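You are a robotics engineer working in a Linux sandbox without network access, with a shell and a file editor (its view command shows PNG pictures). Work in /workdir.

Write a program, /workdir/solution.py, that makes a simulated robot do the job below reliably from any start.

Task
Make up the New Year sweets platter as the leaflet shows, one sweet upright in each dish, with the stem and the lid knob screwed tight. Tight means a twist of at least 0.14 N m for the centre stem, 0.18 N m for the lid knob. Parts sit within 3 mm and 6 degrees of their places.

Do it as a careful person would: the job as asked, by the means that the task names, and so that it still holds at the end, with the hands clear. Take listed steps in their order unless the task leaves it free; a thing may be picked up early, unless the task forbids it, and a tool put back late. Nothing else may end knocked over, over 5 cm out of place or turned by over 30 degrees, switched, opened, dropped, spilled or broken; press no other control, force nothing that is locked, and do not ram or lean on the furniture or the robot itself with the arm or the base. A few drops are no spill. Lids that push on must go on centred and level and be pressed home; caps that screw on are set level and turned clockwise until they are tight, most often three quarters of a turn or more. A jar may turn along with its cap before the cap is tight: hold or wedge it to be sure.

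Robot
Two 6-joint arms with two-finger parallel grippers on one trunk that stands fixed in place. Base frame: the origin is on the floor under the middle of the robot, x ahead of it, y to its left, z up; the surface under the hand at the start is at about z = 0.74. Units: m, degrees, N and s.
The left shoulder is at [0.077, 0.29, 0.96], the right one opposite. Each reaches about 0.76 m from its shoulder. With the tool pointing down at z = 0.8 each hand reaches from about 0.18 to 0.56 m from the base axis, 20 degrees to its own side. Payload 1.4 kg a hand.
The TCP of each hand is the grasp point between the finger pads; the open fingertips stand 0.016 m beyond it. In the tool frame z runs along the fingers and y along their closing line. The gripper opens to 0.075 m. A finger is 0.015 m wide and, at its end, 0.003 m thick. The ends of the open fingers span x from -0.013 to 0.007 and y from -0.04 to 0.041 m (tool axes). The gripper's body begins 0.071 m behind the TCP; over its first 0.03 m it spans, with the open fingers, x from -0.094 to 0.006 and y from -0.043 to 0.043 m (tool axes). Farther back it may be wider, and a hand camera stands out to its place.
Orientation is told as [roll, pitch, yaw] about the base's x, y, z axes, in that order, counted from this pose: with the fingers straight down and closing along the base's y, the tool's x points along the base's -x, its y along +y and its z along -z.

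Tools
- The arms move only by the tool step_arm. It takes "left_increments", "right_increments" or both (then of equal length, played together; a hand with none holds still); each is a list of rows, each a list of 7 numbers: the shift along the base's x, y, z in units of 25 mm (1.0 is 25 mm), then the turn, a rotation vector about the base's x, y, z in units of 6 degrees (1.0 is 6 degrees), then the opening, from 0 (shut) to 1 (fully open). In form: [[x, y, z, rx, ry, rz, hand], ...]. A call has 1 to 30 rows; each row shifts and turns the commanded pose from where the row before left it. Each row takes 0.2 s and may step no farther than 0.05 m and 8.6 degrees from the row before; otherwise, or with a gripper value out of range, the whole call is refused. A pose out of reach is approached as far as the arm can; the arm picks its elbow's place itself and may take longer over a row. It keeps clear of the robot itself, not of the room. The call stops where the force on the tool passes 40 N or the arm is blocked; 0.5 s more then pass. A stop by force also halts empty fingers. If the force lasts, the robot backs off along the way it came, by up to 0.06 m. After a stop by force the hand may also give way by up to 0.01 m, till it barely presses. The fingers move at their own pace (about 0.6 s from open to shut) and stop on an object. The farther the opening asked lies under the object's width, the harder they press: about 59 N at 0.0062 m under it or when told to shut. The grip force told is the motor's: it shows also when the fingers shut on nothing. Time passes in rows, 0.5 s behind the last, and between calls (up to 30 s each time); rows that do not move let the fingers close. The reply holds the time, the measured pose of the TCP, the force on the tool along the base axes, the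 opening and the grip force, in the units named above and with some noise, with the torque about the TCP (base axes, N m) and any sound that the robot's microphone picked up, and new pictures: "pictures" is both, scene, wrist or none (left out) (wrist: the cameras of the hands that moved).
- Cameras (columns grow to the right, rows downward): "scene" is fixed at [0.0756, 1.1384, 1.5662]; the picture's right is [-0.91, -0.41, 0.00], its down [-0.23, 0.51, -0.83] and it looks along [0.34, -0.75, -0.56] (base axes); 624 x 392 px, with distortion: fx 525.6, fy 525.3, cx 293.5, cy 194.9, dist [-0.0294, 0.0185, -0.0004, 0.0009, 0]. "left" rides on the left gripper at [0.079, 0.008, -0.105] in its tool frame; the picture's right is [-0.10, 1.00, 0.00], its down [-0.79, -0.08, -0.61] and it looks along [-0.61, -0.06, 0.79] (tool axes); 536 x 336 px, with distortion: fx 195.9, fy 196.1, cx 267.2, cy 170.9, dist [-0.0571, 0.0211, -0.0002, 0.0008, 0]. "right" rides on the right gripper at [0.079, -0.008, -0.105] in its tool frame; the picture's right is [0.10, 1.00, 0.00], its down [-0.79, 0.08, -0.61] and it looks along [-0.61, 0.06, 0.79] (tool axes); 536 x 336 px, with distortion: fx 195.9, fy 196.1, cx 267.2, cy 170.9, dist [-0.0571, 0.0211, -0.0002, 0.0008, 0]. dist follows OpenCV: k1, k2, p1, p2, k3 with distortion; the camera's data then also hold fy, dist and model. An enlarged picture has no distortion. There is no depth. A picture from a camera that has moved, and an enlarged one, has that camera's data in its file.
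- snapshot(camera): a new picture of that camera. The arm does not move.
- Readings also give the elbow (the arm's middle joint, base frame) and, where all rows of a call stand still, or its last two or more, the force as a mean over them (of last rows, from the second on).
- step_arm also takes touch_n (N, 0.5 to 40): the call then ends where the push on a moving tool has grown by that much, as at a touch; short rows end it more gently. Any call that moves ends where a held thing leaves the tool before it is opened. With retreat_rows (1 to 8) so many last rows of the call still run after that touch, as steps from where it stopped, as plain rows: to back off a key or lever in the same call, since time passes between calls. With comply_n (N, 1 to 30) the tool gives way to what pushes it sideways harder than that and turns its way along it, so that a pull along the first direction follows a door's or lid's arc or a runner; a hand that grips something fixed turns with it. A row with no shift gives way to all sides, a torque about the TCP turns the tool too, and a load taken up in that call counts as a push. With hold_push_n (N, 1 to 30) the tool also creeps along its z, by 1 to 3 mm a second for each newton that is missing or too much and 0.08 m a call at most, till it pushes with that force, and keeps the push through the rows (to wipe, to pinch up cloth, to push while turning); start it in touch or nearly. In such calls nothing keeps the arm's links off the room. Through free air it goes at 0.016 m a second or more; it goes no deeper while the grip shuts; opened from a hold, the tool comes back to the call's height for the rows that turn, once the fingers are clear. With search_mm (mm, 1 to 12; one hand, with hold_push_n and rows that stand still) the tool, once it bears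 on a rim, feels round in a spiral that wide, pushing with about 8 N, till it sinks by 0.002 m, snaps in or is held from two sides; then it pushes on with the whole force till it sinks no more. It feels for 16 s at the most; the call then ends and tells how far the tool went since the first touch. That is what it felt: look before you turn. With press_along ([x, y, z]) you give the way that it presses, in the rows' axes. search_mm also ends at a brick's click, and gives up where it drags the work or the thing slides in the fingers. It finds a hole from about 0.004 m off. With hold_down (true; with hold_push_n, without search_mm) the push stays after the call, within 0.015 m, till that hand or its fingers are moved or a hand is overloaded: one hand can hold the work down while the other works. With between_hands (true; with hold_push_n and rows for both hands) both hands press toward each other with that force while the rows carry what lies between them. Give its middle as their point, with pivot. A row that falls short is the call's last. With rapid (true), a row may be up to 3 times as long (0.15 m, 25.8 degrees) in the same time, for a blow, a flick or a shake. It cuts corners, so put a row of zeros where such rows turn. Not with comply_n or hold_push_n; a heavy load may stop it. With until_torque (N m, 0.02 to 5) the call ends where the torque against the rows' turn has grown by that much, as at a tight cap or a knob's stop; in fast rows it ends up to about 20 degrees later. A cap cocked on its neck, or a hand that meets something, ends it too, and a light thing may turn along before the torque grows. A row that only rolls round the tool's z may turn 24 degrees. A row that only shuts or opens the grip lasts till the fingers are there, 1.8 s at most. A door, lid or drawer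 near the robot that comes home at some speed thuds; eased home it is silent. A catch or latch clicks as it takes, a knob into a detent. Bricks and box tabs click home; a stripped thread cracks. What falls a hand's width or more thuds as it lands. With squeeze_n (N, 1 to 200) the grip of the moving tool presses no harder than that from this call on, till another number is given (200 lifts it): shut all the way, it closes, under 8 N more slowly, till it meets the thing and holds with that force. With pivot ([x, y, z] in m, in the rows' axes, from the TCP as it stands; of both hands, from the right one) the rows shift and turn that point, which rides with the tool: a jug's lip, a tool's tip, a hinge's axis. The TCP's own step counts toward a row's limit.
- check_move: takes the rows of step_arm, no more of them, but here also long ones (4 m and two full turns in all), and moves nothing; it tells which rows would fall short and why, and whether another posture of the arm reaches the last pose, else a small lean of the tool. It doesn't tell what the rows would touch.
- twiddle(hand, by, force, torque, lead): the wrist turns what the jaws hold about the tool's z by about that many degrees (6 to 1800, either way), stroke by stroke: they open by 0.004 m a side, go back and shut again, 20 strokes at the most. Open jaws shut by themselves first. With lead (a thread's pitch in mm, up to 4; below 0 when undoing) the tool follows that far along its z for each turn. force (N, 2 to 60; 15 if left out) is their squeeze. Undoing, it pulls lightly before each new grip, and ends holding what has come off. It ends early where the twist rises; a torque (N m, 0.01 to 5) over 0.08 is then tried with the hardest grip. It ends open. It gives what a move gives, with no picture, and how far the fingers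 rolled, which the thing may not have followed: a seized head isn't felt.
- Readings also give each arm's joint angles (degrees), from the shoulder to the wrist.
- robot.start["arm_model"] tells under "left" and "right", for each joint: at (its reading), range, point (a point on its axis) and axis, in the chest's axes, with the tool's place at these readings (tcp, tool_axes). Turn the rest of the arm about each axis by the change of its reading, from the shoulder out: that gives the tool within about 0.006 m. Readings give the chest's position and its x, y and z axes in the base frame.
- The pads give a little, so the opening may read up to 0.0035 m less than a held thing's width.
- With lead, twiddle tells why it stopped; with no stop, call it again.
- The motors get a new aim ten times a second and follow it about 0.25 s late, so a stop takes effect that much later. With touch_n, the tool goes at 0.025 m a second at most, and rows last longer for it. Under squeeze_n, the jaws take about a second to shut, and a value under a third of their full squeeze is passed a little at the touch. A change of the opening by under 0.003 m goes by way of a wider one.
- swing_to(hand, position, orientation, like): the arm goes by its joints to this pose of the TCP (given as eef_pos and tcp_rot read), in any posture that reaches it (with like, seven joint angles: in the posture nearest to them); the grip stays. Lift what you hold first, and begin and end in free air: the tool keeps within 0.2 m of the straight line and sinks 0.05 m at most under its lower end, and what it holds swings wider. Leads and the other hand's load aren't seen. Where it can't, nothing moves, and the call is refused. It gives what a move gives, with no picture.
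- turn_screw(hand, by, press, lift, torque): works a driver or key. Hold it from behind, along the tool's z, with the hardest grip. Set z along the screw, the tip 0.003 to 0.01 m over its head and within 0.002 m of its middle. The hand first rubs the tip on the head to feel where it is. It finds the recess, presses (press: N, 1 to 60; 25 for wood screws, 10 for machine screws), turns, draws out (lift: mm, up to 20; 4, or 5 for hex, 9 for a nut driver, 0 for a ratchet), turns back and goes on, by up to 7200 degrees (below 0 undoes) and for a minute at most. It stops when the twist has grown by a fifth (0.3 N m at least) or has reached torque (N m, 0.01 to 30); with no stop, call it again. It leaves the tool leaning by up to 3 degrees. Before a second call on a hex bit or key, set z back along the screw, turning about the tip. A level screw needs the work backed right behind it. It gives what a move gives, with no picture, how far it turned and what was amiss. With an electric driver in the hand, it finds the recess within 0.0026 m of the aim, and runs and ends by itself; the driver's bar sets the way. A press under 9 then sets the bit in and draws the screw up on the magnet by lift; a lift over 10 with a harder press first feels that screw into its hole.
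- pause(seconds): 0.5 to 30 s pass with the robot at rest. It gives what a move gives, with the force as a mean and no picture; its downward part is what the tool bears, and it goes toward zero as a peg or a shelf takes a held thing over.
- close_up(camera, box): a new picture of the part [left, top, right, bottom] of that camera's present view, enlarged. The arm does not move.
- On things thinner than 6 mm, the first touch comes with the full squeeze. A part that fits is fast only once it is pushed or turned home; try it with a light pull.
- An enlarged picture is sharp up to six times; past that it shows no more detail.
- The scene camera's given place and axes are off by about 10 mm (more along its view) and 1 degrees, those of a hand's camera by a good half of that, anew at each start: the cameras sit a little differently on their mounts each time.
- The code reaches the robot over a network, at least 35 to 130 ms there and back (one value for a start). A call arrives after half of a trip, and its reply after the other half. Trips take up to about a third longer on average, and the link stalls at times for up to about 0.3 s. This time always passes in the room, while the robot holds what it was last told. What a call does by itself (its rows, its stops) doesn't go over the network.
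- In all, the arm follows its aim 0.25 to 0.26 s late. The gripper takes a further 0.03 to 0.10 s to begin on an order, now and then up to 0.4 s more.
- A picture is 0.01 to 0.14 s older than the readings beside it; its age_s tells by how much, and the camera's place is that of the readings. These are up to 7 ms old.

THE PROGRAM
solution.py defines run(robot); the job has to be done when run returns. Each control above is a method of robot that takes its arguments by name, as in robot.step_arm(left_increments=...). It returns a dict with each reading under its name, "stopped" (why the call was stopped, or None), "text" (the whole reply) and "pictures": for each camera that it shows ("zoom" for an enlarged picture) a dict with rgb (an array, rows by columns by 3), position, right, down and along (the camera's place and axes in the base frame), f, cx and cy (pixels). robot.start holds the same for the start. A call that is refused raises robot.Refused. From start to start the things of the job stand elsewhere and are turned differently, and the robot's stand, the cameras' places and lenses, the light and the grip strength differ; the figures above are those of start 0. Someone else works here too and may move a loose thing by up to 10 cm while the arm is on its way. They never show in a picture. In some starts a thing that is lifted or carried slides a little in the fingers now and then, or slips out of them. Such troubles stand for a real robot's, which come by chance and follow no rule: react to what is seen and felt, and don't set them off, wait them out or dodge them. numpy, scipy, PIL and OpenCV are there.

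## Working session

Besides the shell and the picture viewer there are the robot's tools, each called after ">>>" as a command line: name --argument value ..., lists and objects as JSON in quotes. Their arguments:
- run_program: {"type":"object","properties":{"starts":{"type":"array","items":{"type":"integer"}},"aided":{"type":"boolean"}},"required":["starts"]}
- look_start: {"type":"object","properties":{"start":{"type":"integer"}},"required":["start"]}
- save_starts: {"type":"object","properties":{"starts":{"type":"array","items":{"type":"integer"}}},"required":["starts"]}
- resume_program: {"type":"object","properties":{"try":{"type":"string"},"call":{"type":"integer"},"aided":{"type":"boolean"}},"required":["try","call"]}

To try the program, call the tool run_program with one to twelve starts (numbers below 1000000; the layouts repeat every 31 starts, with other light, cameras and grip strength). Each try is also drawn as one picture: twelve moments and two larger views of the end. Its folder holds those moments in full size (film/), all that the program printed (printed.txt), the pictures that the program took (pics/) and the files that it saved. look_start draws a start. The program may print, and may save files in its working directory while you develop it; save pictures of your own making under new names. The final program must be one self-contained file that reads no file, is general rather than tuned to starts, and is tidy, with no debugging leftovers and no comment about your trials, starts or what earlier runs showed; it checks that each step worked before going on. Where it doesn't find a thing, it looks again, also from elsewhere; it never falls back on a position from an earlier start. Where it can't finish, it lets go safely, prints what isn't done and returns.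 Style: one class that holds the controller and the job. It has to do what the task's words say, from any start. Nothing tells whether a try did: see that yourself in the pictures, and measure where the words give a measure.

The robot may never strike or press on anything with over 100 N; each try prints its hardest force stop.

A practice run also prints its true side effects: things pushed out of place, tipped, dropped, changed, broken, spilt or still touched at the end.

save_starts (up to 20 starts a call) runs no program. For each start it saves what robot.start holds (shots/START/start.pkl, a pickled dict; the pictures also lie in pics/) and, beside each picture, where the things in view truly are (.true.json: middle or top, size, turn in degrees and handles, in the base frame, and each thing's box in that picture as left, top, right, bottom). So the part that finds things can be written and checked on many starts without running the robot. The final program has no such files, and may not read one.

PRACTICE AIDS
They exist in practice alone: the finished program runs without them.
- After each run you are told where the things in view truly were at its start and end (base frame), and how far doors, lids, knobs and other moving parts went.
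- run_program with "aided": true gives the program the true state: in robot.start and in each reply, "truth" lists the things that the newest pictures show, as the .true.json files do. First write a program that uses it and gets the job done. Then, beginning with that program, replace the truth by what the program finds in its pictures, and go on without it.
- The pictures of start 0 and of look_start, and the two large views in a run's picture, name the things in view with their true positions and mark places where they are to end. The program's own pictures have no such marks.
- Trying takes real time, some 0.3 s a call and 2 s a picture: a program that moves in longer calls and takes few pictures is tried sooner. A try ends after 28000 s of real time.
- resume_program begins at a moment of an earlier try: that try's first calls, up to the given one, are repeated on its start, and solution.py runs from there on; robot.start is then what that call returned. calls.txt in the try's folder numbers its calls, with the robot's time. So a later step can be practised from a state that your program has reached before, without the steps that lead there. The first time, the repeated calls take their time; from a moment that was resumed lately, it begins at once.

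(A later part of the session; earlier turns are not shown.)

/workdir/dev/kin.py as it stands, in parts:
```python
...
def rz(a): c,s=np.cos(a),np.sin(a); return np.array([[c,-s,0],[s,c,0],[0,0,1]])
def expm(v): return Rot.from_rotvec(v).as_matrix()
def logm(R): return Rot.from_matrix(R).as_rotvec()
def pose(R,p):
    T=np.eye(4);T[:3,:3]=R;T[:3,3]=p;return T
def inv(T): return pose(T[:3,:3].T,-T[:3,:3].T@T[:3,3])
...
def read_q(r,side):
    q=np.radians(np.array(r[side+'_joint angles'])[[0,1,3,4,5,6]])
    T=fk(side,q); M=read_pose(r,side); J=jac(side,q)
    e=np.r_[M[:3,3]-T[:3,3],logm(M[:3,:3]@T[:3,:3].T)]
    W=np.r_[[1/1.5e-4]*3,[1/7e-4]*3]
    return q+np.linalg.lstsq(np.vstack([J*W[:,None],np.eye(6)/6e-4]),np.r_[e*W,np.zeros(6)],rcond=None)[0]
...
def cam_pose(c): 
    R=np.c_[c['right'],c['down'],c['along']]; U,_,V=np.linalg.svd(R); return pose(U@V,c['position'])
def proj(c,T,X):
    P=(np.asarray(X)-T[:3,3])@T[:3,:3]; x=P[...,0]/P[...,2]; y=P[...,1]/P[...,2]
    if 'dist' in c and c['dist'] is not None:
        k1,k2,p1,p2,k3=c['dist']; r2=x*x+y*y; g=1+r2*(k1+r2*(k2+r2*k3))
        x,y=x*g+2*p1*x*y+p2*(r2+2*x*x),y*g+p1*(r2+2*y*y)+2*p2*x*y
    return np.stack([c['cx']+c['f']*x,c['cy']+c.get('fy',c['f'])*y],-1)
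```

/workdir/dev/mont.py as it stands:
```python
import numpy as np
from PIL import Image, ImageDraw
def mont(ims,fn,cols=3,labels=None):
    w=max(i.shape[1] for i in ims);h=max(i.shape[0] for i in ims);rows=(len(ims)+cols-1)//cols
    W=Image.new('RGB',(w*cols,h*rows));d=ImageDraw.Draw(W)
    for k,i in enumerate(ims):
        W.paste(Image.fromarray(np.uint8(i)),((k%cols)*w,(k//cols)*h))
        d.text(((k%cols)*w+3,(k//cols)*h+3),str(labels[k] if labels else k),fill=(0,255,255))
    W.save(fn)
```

View /workdir/tmp/g0.png

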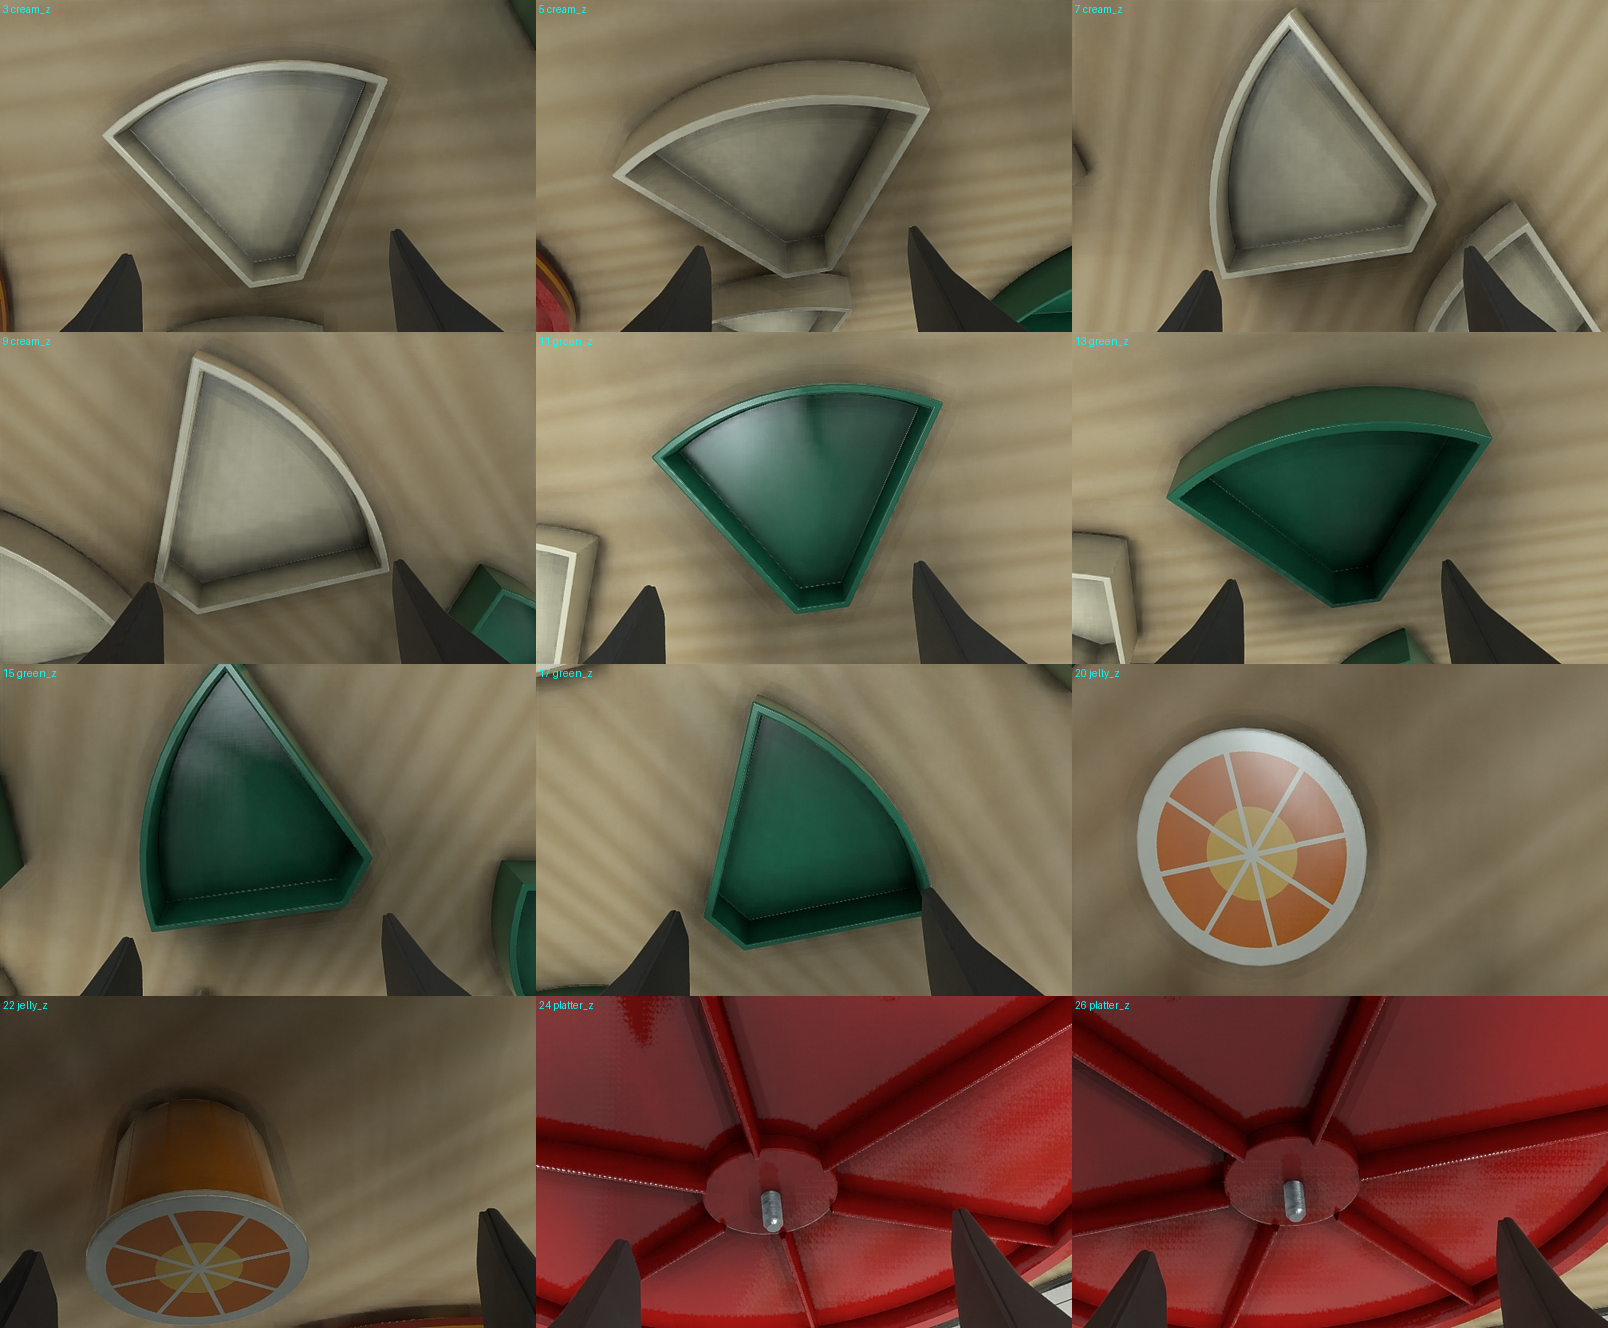

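View /workdir/tmp/g1.png

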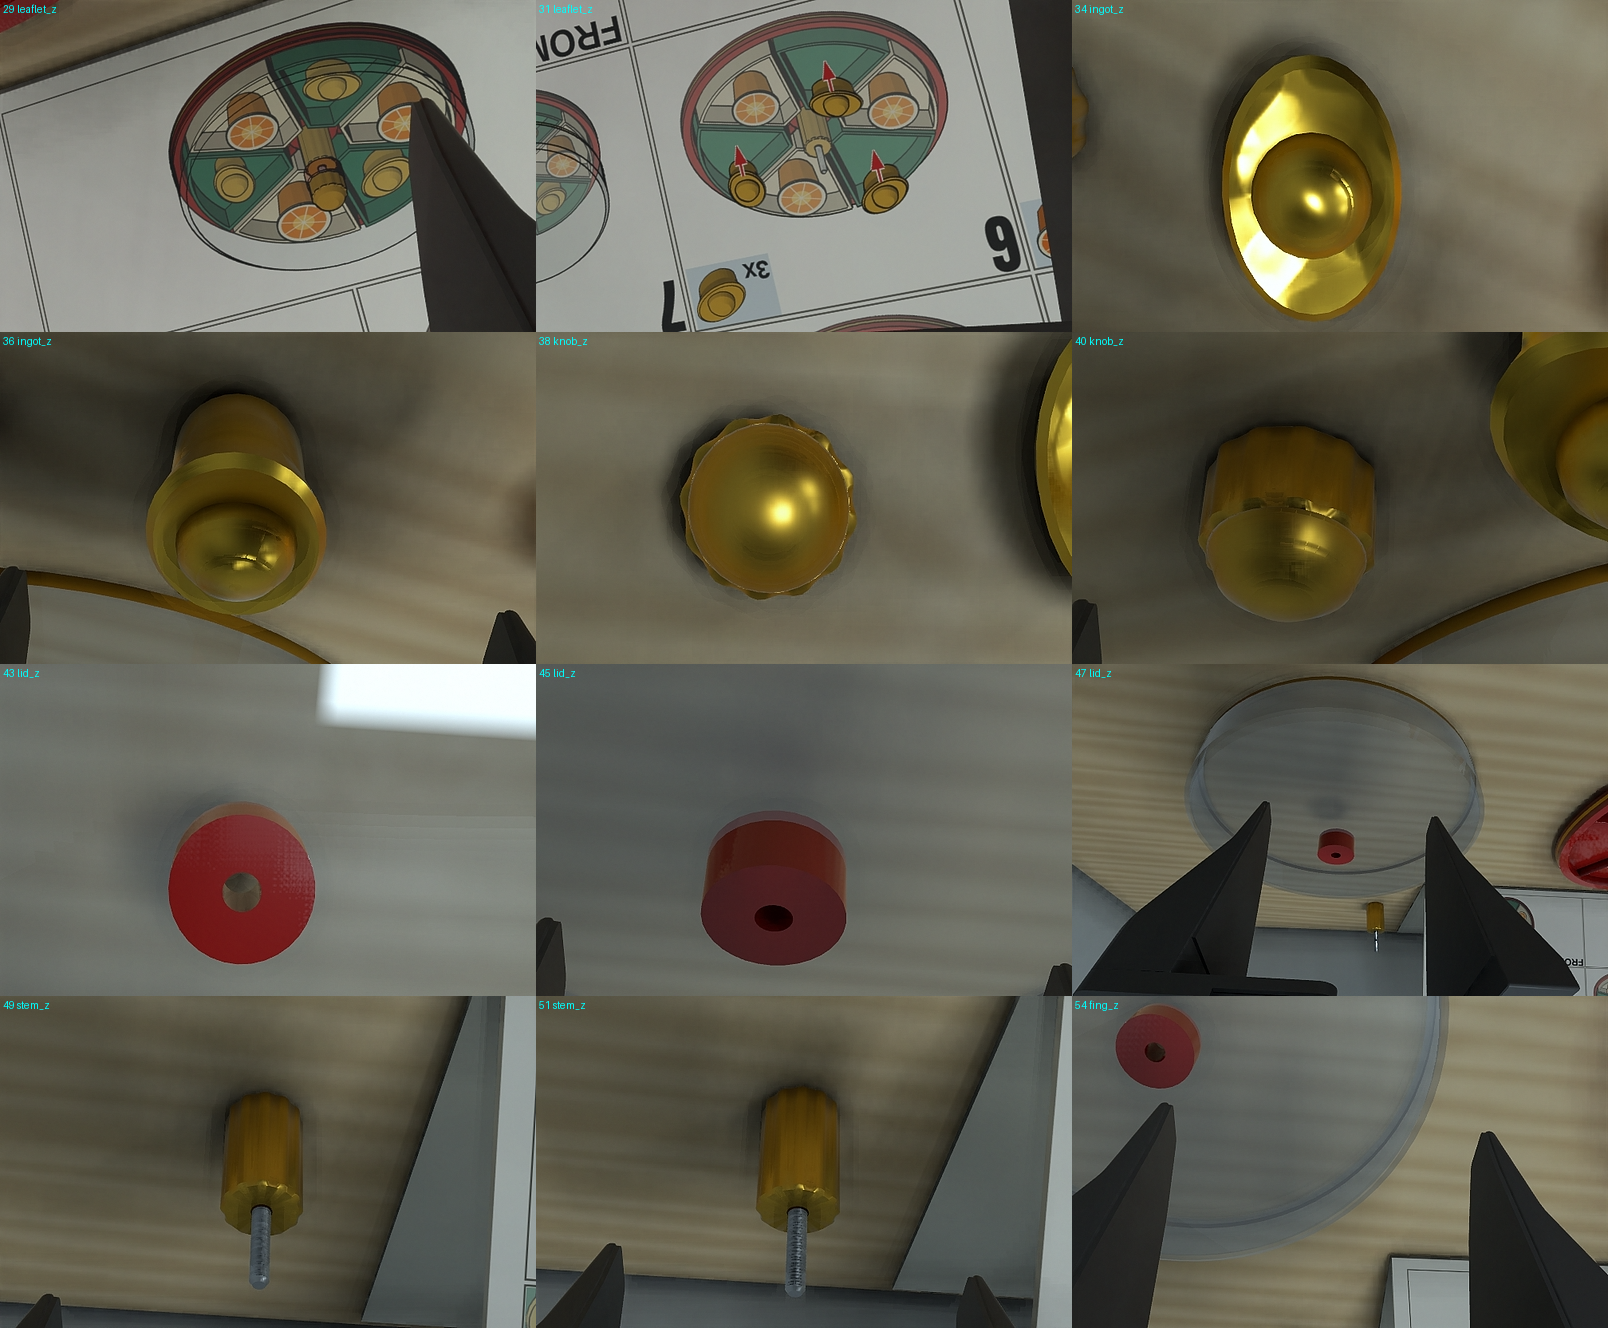

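View /workdir/tmp/g2.png

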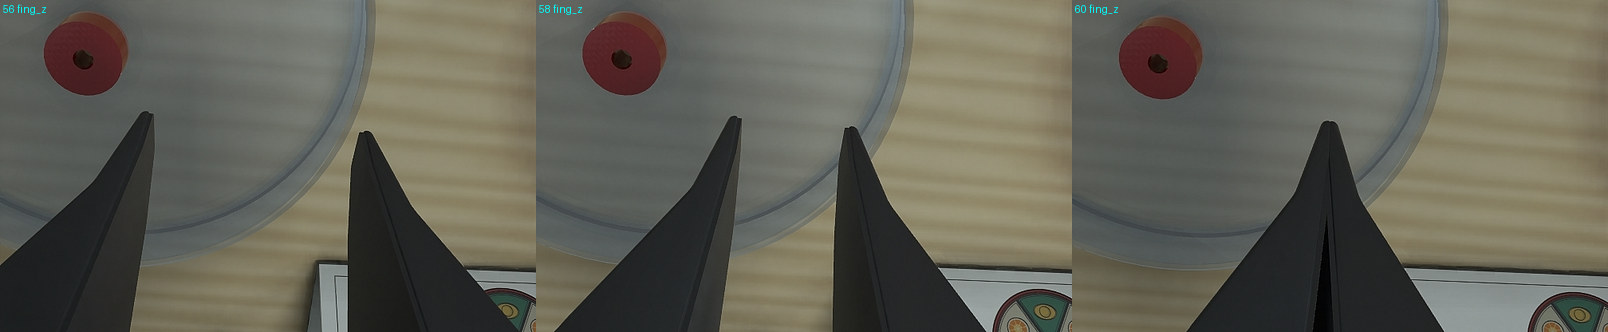

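```bash
cd /workdir
cat > dev/vis0.py <<'EOF'
import sys;sys.path.insert(0,'/workdir/dev')
from kin import *
import cv2,pickle
from scipy.ndimage import gaussian_filter1d
from scipy.optimize import least_squares
np.set_printoptions(precision=4,suppress=True,linewidth=170)
def features(rgb):
    g=np.log(cv2.GaussianBlur(rgb.astype(np.float32),(0,0),0.6)+12)
    return np.dstack([g.mean(2),g[...,0]-g[...,1],g[...,1]-g[...,2]])
def circle(r,z,n):
    a=(np.arange(n)+.5)*2*np.pi/n
    return np.c_[r*np.cos(a),r*np.sin(a),np.full(n,z)],np.c_[-np.sin(a),np.cos(a),np.zeros(n)]
def seg(A,B,n):
    A=np.array(A,float);B=np.array(B,float);t=(np.arange(n)+.5)[:,None]/n
    return A+(B-A)*t,np.tile((B-A)/np.linalg.norm(B-A),(n,1))
def profiles(c,F,Tc,X,D,half,step=0.5):
    u=proj(c,Tc,X);t=proj(c,Tc,X+1e-4*D)-u;t/=np.linalg.norm(t,axis=1)[:,None];n=np.c_[t[:,1],-t[:,0]]
    s=np.arange(-half-1,half+1.01,step);acc=0
    for o in (-1,0,1):
        m=(u[:,None]+n[:,None]*s[None,:,None]+o*t[:,None]).astype(np.float32)
        acc=acc+cv2.remap(F,m[...,0],m[...,1],cv2.INTER_LINEAR,borderMode=cv2.BORDER_REPLICATE)
    return u,n,s,np.gradient(acc/3,step,axis=1)
def draw(c,Tc,X,k=2,col=(0,255,255),im=None):
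    if im is None: im=cv2.resize(c['rgb'],None,fx=k,fy=k,interpolation=cv2.INTER_CUBIC)
    for p in proj(c,Tc,X):
        if np.abs(p).max()<5000: cv2.circle(im,(int(round((p[0]+.5)*k-.5)),int(round((p[1]+.5)*k-.5))),1,col,-1)
    return im
EOF
cat > tmp/t2.py <<'EOF'
import sys;sys.path.insert(0,'dev')
from vis0 import *
from mont import *
L=pickle.load(open('runs/004_start0/log.pkl','rb'))
c=L[3]['r']['pictures']; print(L[3]['tag'],c.keys())
z=[e['r']['pictures']['zoom'] for e in L if e['tag']=='calzoom']
ims=[cv2.resize(z[6]['rgb'][20:310,0:380],None,fx=2.3,fy=2.3,interpolation=cv2.INTER_CUBIC)]
L5=pickle.load(open('runs/005_start3/log.pkl','rb'))
ims.append(cv2.resize(L5[25]['r']['pictures']['left']['rgb'][0:290,80:460],None,fx=2.3,fy=2.3,interpolation=cv2.INTER_CUBIC))
mont(ims,'tmp/a.png',2)
EOF
python3 tmp/t2.py
```

```text
calzoom dict_keys(['zoom'])
```

View /workdir/tmp/a.png

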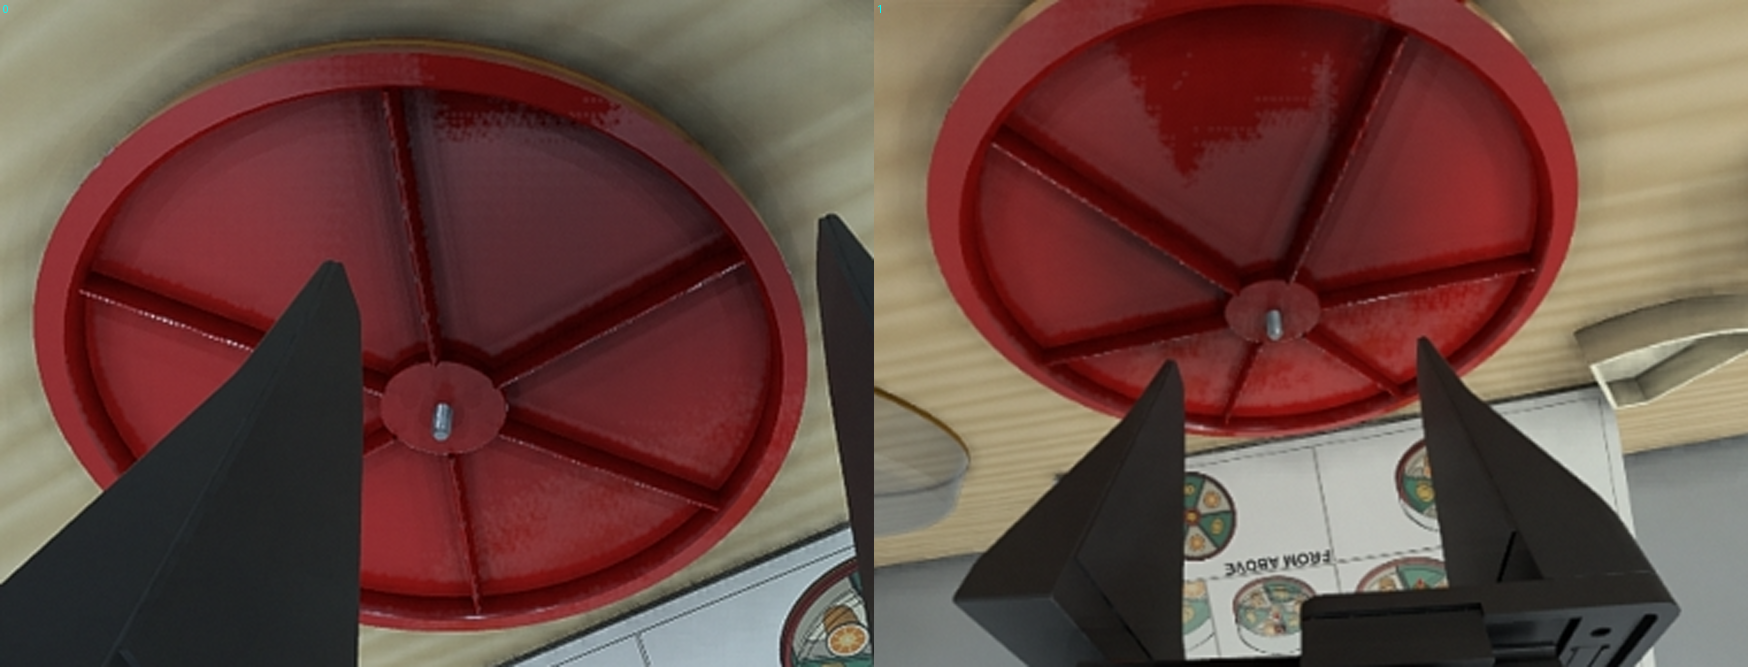

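```bash
cd /workdir; cat >> dev/vis0.py <<'EOF'
def moved(T,d): return pose(expm(d[3:])@T[:3,:3],T[:3,3]+d[:3])
def app(T,X): return X@T[:3,:3].T+T[:3,3]
RED=[0,1,-0.3]; DARK=[-1,0.6,0]
PL=dict(Ro=0.119,zt=0.014,Ri=0.109,zg=0.010,zg0=0.006,Rg=0.119,zr=0.012,wr=0.0008,Rh=0.018,zh=0.012)
def platter_edges(eye,g=PL):
    """rows: X, D, O, w, id"""
    E=[]
    def add(X,D,O,w,k,keep=None):
        M=np.c_[X,D,O,np.tile(w,(len(X),1)),np.full(len(X),k)]
        E.append(M if keep is None else M[keep])
    def ring(r,z,n):
        X,D=circle(r,z,n);O=np.c_[D[:,1],-D[:,0],D[:,2]];v=eye-X;v/=np.linalg.norm(v,axis=1)[:,None]
        return X,D,O,(v*O).sum(1)
    X,D,O,f=ring(g['Ro'],g['zt'],120); add(X,D,-O,RED,0,f<0.05)
    X,D,O,f=ring(g['Rg'],g['zg'],120); add(X,D,-O,[0,0.3,-1],1,f>0.2)
    X,D,O,f=ring(g['Ri'],g['zt'],96); add(X,D,-O,DARK,2,f<-0.2)
    X,D,O,f=ring(g['Rh'],g['zh'],30); add(X,D,O,DARK,3,f>0.2)
    for k in range(6):
        R=rz(np.radians(30+60*k));n=R[:,1];side=np.sign(n@eye)
        X,D=seg(R@[0.025,-side*g['wr'],g['zr']],R@[0.10,-side*g['wr'],g['zr']],14)
        add(X,D,np.tile(n*side,(14,1)),DARK,4,np.full(14,abs(n@eye)>0.15*eye[2]))
    return np.vstack(E)
def responses(c,F,Tc,T,E,half,mask):
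    X=app(T,E[:,:3]);D=E[:,3:6]@T[:3,:3].T;O=E[:,6:9]@T[:3,:3].T
    u,n,s,G=profiles(c,F,Tc,X,D,half)
    sg=np.sign(((proj(c,Tc,X+1e-4*O)-u)*n).sum(1))
    r=np.maximum(0,np.einsum('nsk,nk->ns',G,E[:,9:12])*sg[:,None])
    m=(u[:,None]+n[:,None]*s[None,:,None]).astype(np.float32)
    ok=cv2.remap(mask,m[...,0],m[...,1],cv2.INTER_NEAREST,borderMode=cv2.BORDER_CONSTANT,borderValue=0)
    r*=ok
    J=np.stack([((proj(c,Tc,app(moved(T,1e-5*e),E[:,:3]))-u)*n).sum(1)/1e-5 for e in np.eye(6)],1)
    return u,n,s,r,J,ok[:,len(s)//2]
def peaks(s,r,at,win):
    w=r*np.exp(-0.5*((s[None]-at[:,None])/win)**2);w[:,[0,-1]]=0
    w[:,1:-1]*=(r[:,1:-1]>=r[:,:-2])&(r[:,1:-1]>=r[:,2:])
    k=np.clip(w.argmax(1),1,len(s)-2);i=np.arange(len(r));a,b,d=r[i,k-1],r[i,k],r[i,k+1]
    off=np.clip(0.5*(a-d)/np.minimum(a-2*b+d,-1e-9),-.5,.5)
    return s[k]+off*(s[1]-s[0]),b*(w[i,k]>0)
def fit(c,F,Tc,T,edges,sig,mask,wins=(8,6,4,3,2,1.5,1,1)):
    T0=T;P=np.diag(1/np.square(sig))
    for win in wins:
        E=edges((inv(T)@Tc)[:3,3]);u,n,s,r,J,ok=responses(c,F,Tc,T,E,2.5*win+1,mask)
        d=np.zeros(6);d0=np.r_[T[:3,3]-T0[:3,3],logm(T[:3,:3]@T0[:3,:3].T)]
        for it in range(3):
            m,st=peaks(s,r,J@d,win)
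            for it2 in range(3):
                e=m-J@d;w=np.minimum(1,st/0.04)**2/(1+(e/(0.4*win))**2)/(0.5*win)**2
                H=J.T@(J*w[:,None])+P;d=np.linalg.solve(H,J.T@(w*m)-P@d0)
        T=moved(T,d)
    e=m-J@d
    return T,dict(E=E,obs=u+n*m[:,None],n=n,w=w,e=e,H=H,q=((abs(e)<1)&(st>0.02)).sum()/max(1,ok.sum()),N=ok.sum())
EOF
cat > tmp/t3.py <<'EOF'
import sys;sys.path.insert(0,'dev')
from vis0 import *
from mont import *
def darkmask(c):
    g=cv2.GaussianBlur(c['rgb'],(0,0),1).astype(int);m=((g.max(2)<75)&(g.max(2)-g.min(2)<22)).astype(np.uint8)
    m=cv2.morphologyEx(m,cv2.MORPH_OPEN,np.ones((3,3)));m=1-cv2.dilate(m,np.ones((7,7)));m[:2]=0;m[-2:]=0;m[:,:2]=0;m[:,-2:]=0;return m.astype(np.float32)
def coarse(c,F,Tc,T,mask):
    red=((F[...,1]>0.45)&(F[...,2]<0.2)).astype(np.float32);red=cv2.GaussianBlur(red*2-1,(0,0),2)*mask
    X=np.vstack([circle(r,0.012,80)[0] for r in (0.09,0.105,0.113,0.125,0.133,0.148)]);w=np.repeat([1,1,1,-1,-1,-1],80)
    best=None;rng=np.random.default_rng(0);Tb=Tc;sb=-1e9
    for k in (1,0.5,0.25,0.12):
      T1=Tb
      for i in range(250):
        Tt=moved(T1,k*rng.normal(size=6)*[.006,.006,.006,.05,.05,.05]);u=proj(c,Tt,app(T,X)).astype(np.float32)
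        sc=(cv2.remap(red,u[None,:,0],u[None,:,1],cv2.INTER_LINEAR)[0]*w).sum()
        if sc>sb: sb,Tb=sc,Tt
    return Tc@inv(Tb)@T
if __name__=='__main__':
  D=[]
  for st in (0,3,5):
    L=pickle.load(open(f'runs/004_start{st}/log.pkl','rb'))
    p=L[0]['r']['truth'][0];P=pose(rz(np.radians(p['yaw']+90)),[*p['centre'][:2],0.74]);ims=[]
    for i,e in enumerate(L):
        if e['tag'] not in('calleft','calright'): continue
        h=e['tag'][3:];c=e['r']['pictures'][h];F=features(c['rgb']);Tc=cam_pose(c);m=darkmask(c)
        T=coarse(c,F,Tc,P,m);T,o=fit(c,F,Tc,T,platter_edges,[.02]*3+[.1]*3,m,wins=(5,4,3,2,1.5,1,1))
        Tt=P@inv(T)@Tc
        D.append(dict(st=st,h=h,c=c,Tc=Tc,P=P,T=T,o=o,q=read_q(e['r'],h),cmd=e['cmd'][h],r=e['last'],zoom=L[i+1]['r']['pictures']['zoom']))
        if len(ims)<44 and i%8==2 or 0: ims.append(draw(c,Tc,app(T,o['E'][:,:3]),k=1))
        if st==0: print(st,h,round(o['q'],2),o['N'],np.round((Tt[:3,3]-Tc[:3,3])*1e3,1),np.round(np.degrees(logm(Tt[:3,:3]@Tc[:3,:3].T)),1))
    if st==0: mont(ims[:6],'tmp/a.png')
  pickle.dump(D,open('tmp/D.pkl','wb'))
EOF
time python3 tmp/t3.py
```

```text
0 left 0.86 160.0 [ 7.5  6.1 -2. ] [ 4.4 -0.4 -3.3]
0 left 0.86 167.0 [12.9 -1.6 13.3] [ 5.   0.2 -3. ]
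0 left 0.87 187.0 [ 9.5  1.8 -0.5] [ 5.1 -0.2 -2.2]
0 left 0.81 233.0 [10.3 -7.6  3. ] [ 4.7 -1.1 -1.3]
0 left 0.82 225.0 [12.8 -4.   0.4] [ 3.2 -0.7 -2.3]
0 left 0.84 229.0 [10.7 -5.6  3.5] [ 5.  -1.2 -1.1]
0 left 0.8 194.0 [ 9.2 -4.4  1.8] [ 5.  -0.5 -2.6]
0 left 0.9 178.0 [ 1.9  7.2 -5.7] [ 4.9 -1.1 -2.1]
0 left 0.84 221.0 [ -1.7   6.1 -12.7] [ 5.8 -2.1 -2.3]
0 left 0.83 250.0 [ 0.3  1.4 -9.7] [ 6.3 -1.4 -1.5]
0 left 0.9 227.0 [ 7.1  3.7 -2. ] [ 4.9 -1.8 -2.1]
0 left 0.87 240.0 [ 1.8 11.2 -7.8] [ 5.5 -2.  -1.8]
0 left 0.89 234.0 [11.6  0.7  1.2] [ 5.2 -0.9 -1.3]
0 left 0.91 104.0 [  2.5  -9.6 -11.1] [ 4.7 -3.8 -1.8]
0 left 0.8 237.0 [ 8.4  4.  -4.1] [ 5.6 -1.3 -1.2]
0 left 0.87 241.0 [ 9.5  3.8 -0.5] [ 5.3 -0.3 -1.5]
0 left 0.83 177.0 [ 1.9  3.5 -6.3] [ 5.2 -0.5 -2.6]
0 left 0.82 223.0 [ -0.9   4.2 -12.5] [ 5.8 -1.7 -2.2]
0 left 0.84 205.0 [  0.   11.4 -10.7] [ 4.2 -2.5 -2.9]
0 left 0.83 208.0 [ 11.7 -10.2   7.9] [ 4.8 -0.7 -2.1]
0 left 0.77 196.0 [ 7.  -0.9 -7.3] [ 5.  -2.  -1.1]
0 left 0.83 238.0 [ 2.9  8.  -5. ] [ 5.3 -1.4 -2.4]
0 right 0.86 191.0 [  0.2  -5.8 -14.8] [-1.5 -2.4  2.3]
0 right 0.83 204.0 [ -8.   5. -10.] [-0.1 -2.2  0.6]
0 right 0.75 260.0 [  2.6  -3.1 -10.9] [-1.7 -2.1  1.6]
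0 right 0.75 214.0 [-8.4  3.8 -9.3] [ 0.2 -2.7  0.9]
0 right 0.79 221.0 [ 7.9  1.2 -8.3] [-1.5 -0.7  1.6]
0 right 0.83 262.0 [  3.5  -0.4 -10.4] [-0.9 -2.1  1.7]
0 right 0.81 193.0 [ -8.5   5.3 -10.8] [-0.  -2.5  0.5]
0 right 0.79 187.0 [-11.9   5.7  -2.3] [-1.5 -2.4  0.9]
0 right 0.77 221.0 [-2.7  1.7 -9.6] [-0.2 -2.8  0.9]
0 right 0.83 209.0 [-4.4  5.8 -7.9] [-2.1 -2.4  1.2]
0 right 0.73 217.0 [  0.7  -3.2 -14.6] [-0.4 -2.8  1.9]
0 right 0.77 207.0 [  1.6  -0.2 -13.7] [-1.  -2.5  1.5]
0 right 0.85 201.0 [ -0.9  -3.2 -11.9] [-0.3 -2.7  2.3]
0 right 0.86 146.0 [  1.8  -6.8 -14. ] [-1.2 -2.4  3.8]
0 right 0.86 241.0 [ 0.9  8.6 -3.2] [-0.8 -1.5  1.6]
0 right 0.73 211.0 [ -0.7  -2.2 -12.7] [-0.8 -2.6  2.4]
0 right 0.8 209.0 [-1.6  2.7 -5.5] [-1.3 -1.7  1.8]
0 right 0.87 180.0 [-10.7   4.6  -9.8] [ 0.5 -1.9  0.3]
0 right 0.78 219.0 [  2.4  -3.2 -12.4] [-1.3 -1.9  2.5]
0 right 0.86 135.0 [ -3.4   6.8 -15.8] [-1.6 -2.1  0.7]
0 right 0.82 225.0 [  2.   -1.1 -10.4] [-1.1 -1.9  1.9]
0 right 0.75 246.0 [ 1.3  4.9 -5.9] [ 0.1 -1.3  2.1]
real	0m21.544s
user	0m20.990s
sys	0m0.780s
```

View /workdir/tmp/a.png

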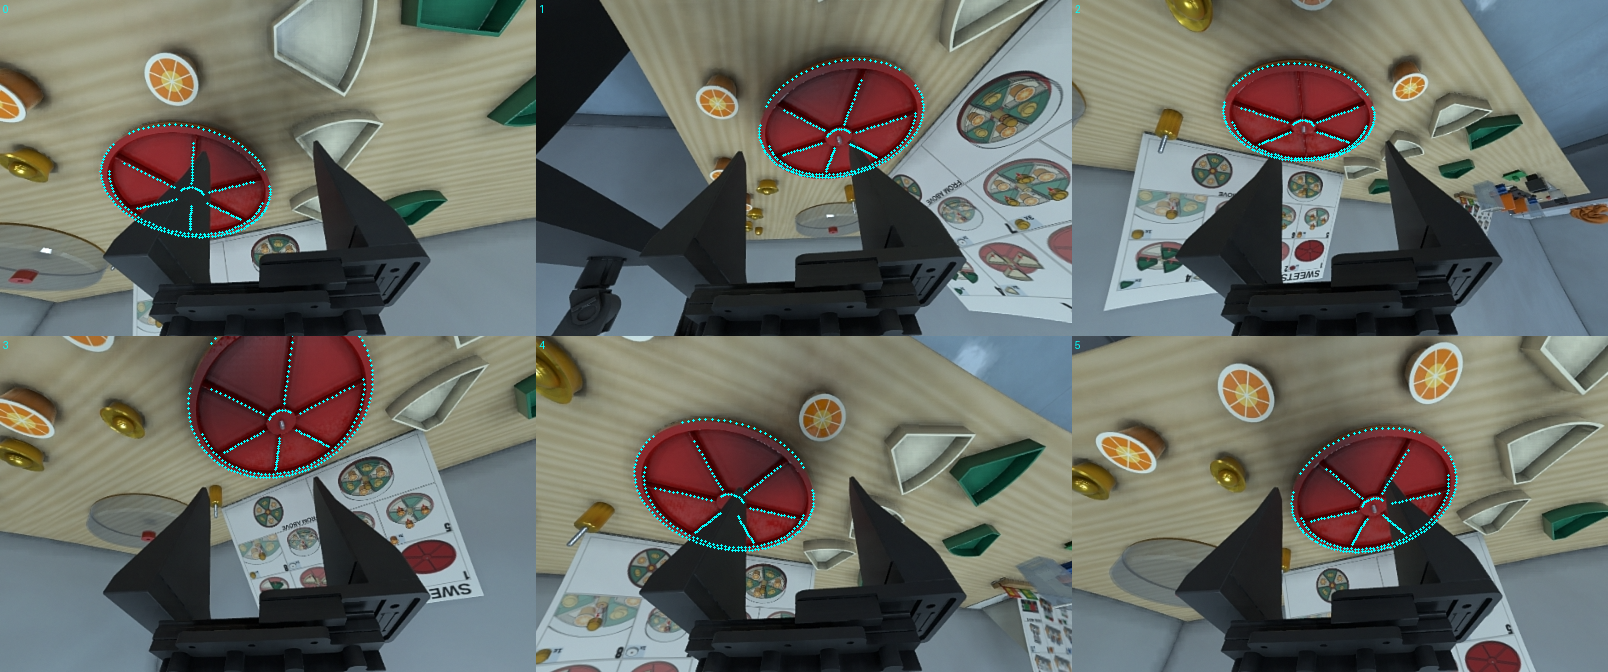

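```bash
cd /workdir; python3 - <<'EOF'
s=open('dev/vis0.py').read()
s=s.replace("""    g=np.log(cv2.GaussianBlur(rgb.astype(np.float32),(0,0),0.6)+12)
    return np.dstack([g.mean(2),g[...,0]-g[...,1],g[...,1]-g[...,2]])""","""    return cv2.GaussianBlur(rgb.astype(np.float32),(0,0),0.6)""")
s=s.replace("return u,n,s,np.gradient(acc/3,step,axis=1)","return u,n,s,np.gradient(acc/3,step,axis=1)/(acc.mean((1,2))/3+20)[:,None,None]")
s=s.replace("RED=[0,1,-0.3]; DARK=[-1,0.6,0]","RED=[.7,-.7,0]; DARK=[-.4,-.7,-.7]")
s=s.replace("[0,0.3,-1],1","[0.3,-1,0.7],1")
open('dev/vis0.py','w').write(s)
EOF
cat > tmp/t4.py <<'EOF'
import sys;sys.path.insert(0,'dev');sys.path.insert(0,'tmp')
from vis0 import *
from t3 import darkmask
from mont import *
D=pickle.load(open('tmp/D.pkl','rb'))
g=dict(PL);keys=['zt','Ri','zg','Rg','zr','wr','Rh','zh']
keys.remove('zt');g['Rg']=0.119
for d in D:
    d['F']=features(d['zoom']['rgb']);d['m']=darkmask(d['zoom']);d['Tz']=d['T']
for it in range(5):
    A=np.zeros((len(keys),)*2);b=np.zeros(len(keys));Q=[];Es=[]
    for d in D[::2]:
        c=d['zoom'];Tc=d['Tc']
        T,o=fit(c,d['F'],Tc,d['Tz'],lambda eye:platter_edges(eye,g),[.02]*3+[.1]*3,d['m'],wins=(5,3,2,1.5) if it<3 else (2,1.5));d['Tz']=T
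        eye=(inv(T)@Tc)[:3,3];E=platter_edges(eye,g);u,n,s,r,J,ok=responses(c,d['F'],Tc,T,E,8,d['m'])
        m,st=peaks(s,r,np.zeros(len(u)),3 if it<3 else 1.5);w=np.minimum(1,st/0.04)**2/(1+(m/(2 if it<3 else 0.7))**2)
        G=[]
        for k in keys:
            g2=dict(g);g2[k]+=1e-7;E2=platter_edges(eye,g2)
            G.append(((proj(c,Tc,app(T,E2[:,:3]))-u)*n).sum(1)/1e-7 if len(E2)==len(E) else np.zeros(len(E)))
        G=np.array(G).T;Hj=np.linalg.inv(J.T@(J*w[:,None])+np.eye(6));Pm=np.diag(w)-(J*w[:,None])@Hj@(J*w[:,None]).T
        A+=G.T@Pm@G;b+=G.T@Pm@m;Q.append(o['q']);Es.append(np.c_[E[:,12],m,st][ok>0])
    dg=np.linalg.solve(A+np.eye(len(keys))*1e5,b)
    for k,v in zip(keys,dg): g[k]+=v
    Es=np.vstack(Es)
    print({k:round(float(v)*1e3,2) for k,v in g.items()},np.mean(Q),[ (np.round(np.median(abs(Es[Es[:,0]==k,1])),2),np.round(np.median(Es[Es[:,0]==k,2]),2)) for k in range(5)])
d=D[6];c=d['zoom'];im=draw(c,d['Tc'],app(d['Tz'],platter_edges((inv(d['Tz'])@d['Tc'])[:3,3],g)[:,:3]),k=3)
cv2.imwrite('tmp/a.png',im[:,:1200,::-1])
EOF
time python3 tmp/t4.py | sed 's/np.float64//g'
```

```text
{'Ro': 119.0, 'zt': 14.0, 'Ri': 110.05, 'zg': 6.84, 'zg0': 6.0, 'Rg': 117.36, 'zr': 12.47, 'wr': -0.37, 'Rh': 19.93, 'zh': 9.91} 0.7711189782880702 [((0.13), (0.15)), ((0.35), (0.1)), ((1.28), (0.32)), ((3.26), (0.47)), ((0.31), (0.47))]
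{'Ro': 119.0, 'zt': 14.0, 'Ri': 110.63, 'zg': 6.03, 'zg0': 6.0, 'Rg': 116.89, 'zr': 12.45, 'wr': -0.45, 'Rh': 20.09, 'zh': 9.72} 0.9289113717347814 [((0.11), (0.15)), ((0.31), (0.1)), ((0.71), (0.31)), ((0.42), (0.52)), ((0.14), (0.48))]
{'Ro': 119.0, 'zt': 14.0, 'Ri': 110.81, 'zg': 5.82, 'zg0': 6.0, 'Rg': 116.72, 'zr': 12.45, 'wr': -0.46, 'Rh': 20.08, 'zh': 9.65} 0.9552273318246687 [((0.09), (0.15)), ((0.37), (0.1)), ((0.38), (0.31)), ((0.23), (0.52)), ((0.13), (0.48))]
{'Ro': 119.0, 'zt': 14.0, 'Ri': 110.92, 'zg': 6.02, 'zg0': 6.0, 'Rg': 116.84, 'zr': 12.45, 'wr': -0.47, 'Rh': 20.1, 'zh': 9.58} 0.9527512636400294 [((0.08), (0.15)), ((0.37), (0.1)), ((0.26), (0.29)), ((0.21), (0.52)), ((0.13), (0.48))]
{'Ro': 119.0, 'zt': 14.0, 'Ri': 110.95, 'zg': 6.13, 'zg0': 6.0, 'Rg': 116.89, 'zr': 12.45, 'wr': -0.48, 'Rh': 20.11, 'zh': 9.58} 0.9503094122774874 [((0.07), (0.15)), ((0.35), (0.1)), ((0.2), (0.29)), ((0.15), (0.52)), ((0.13), (0.48))]
real	0m10.267s
user	0m9.791s
sys	0m0.725s
```

View /workdir/tmp/a.png

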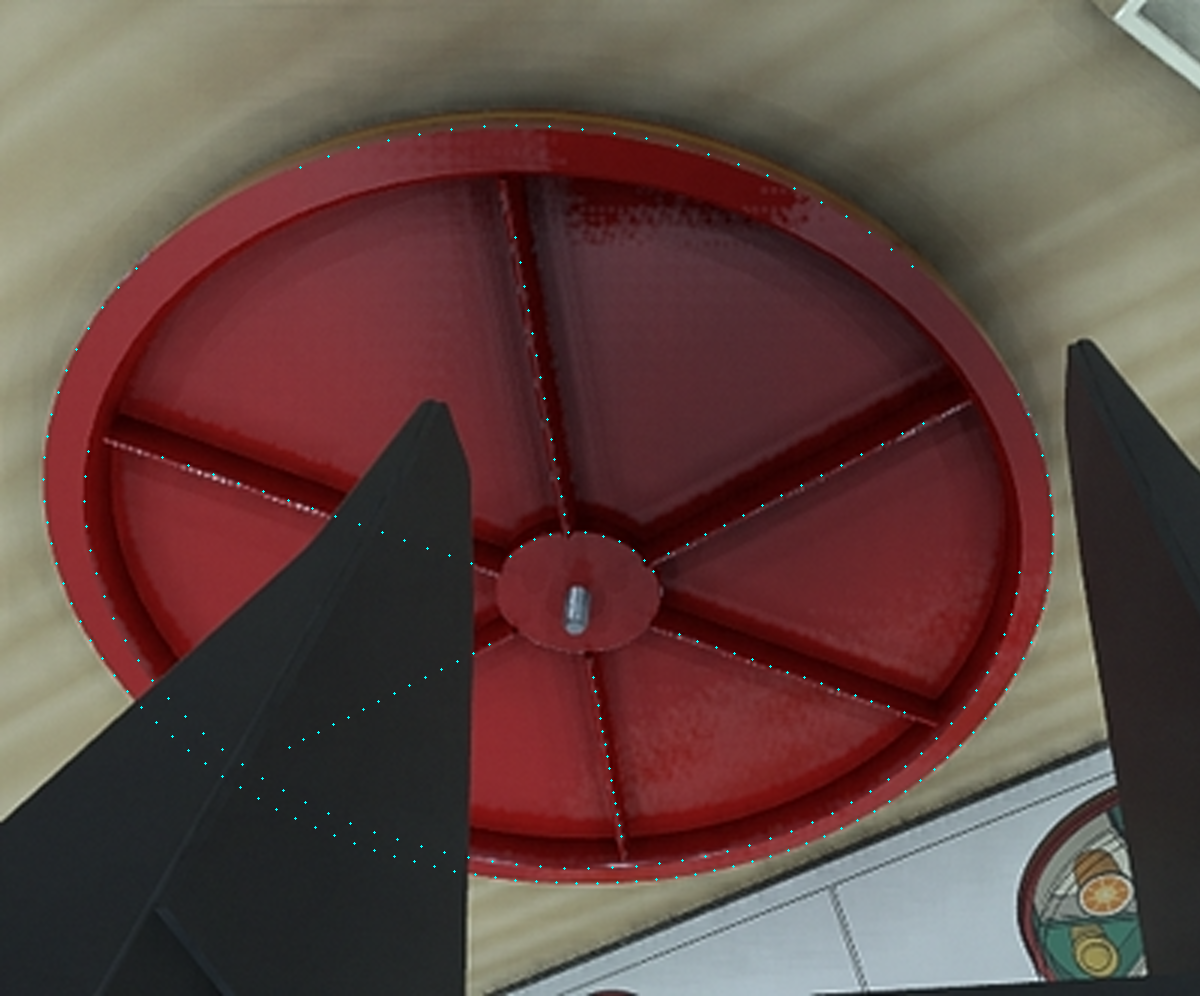

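```bash
cd /workdir; cat > tmp/t5.py <<'EOF'
import sys;sys.path.insert(0,'dev');sys.path.insert(0,'tmp')
from vis0 import *
from t3 import darkmask
from mont import *
D=pickle.load(open('tmp/D.pkl','rb'))
PL.update(Ri=0.111,zg=0.014,zr=0.0124,wr=-0.0005,Rh=0.020,zh=0.0097)
def pe(eye):
    E=platter_edges(eye,PL);E[E[:,12]==1,9:12]=[1,-.2,-.2];return E
def unwrap(c,Tc,T,X):
    u=proj(c,Tc,app(T,X)).astype(np.float32);return cv2.remap(c['rgb'],u[...,0],u[...,1],cv2.INTER_CUBIC)
ims=[];ims2=[]
for d in D[:88]:
    c=d['zoom'];Tc=d['Tc'];eye=(inv(d['T'])@Tc)[:3,3]
    if np.hypot(*eye[:2])-0.119<0.6*eye[2]: continue
    T,o=fit(c,features(c['rgb']),Tc,d['T'],pe,[.02]*3+[.1]*3,darkmask(c),wins=(4,3,2,1.5,1))
    a=np.arctan2(eye[1],eye[0]);z=np.arange(0.022,-0.008,-0.0001);A=a+np.linspace(-.3,.3,100)
    X=np.stack(np.broadcast_arrays(.119*np.cos(A)[None],.119*np.sin(A)[None],z[:,None]),-1)
    im=unwrap(c,Tc,T,X);im[::20,:8]=255;im[80,:20]=(0,255,255);ims.append(im)
    z=np.arange(0.030,0,-0.0001);y=np.arange(-.005,.005,.0001)
    X=np.stack(np.broadcast_arrays(-np.sin(a)*y[None],np.cos(a)*y[None],z[:,None]),-1)
    im=unwrap(c,Tc,T,X);im[::20,:8]=255;im[160,:20]=(0,255,255);ims2.append(im)
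mont(ims[:14]+ims2[:14],'tmp/a.png',min(14,len(ims)))
EOF
time python3 tmp/t5.py
```

```text
real	0m3.777s
user	0m3.636s
sys	0m0.340s
```

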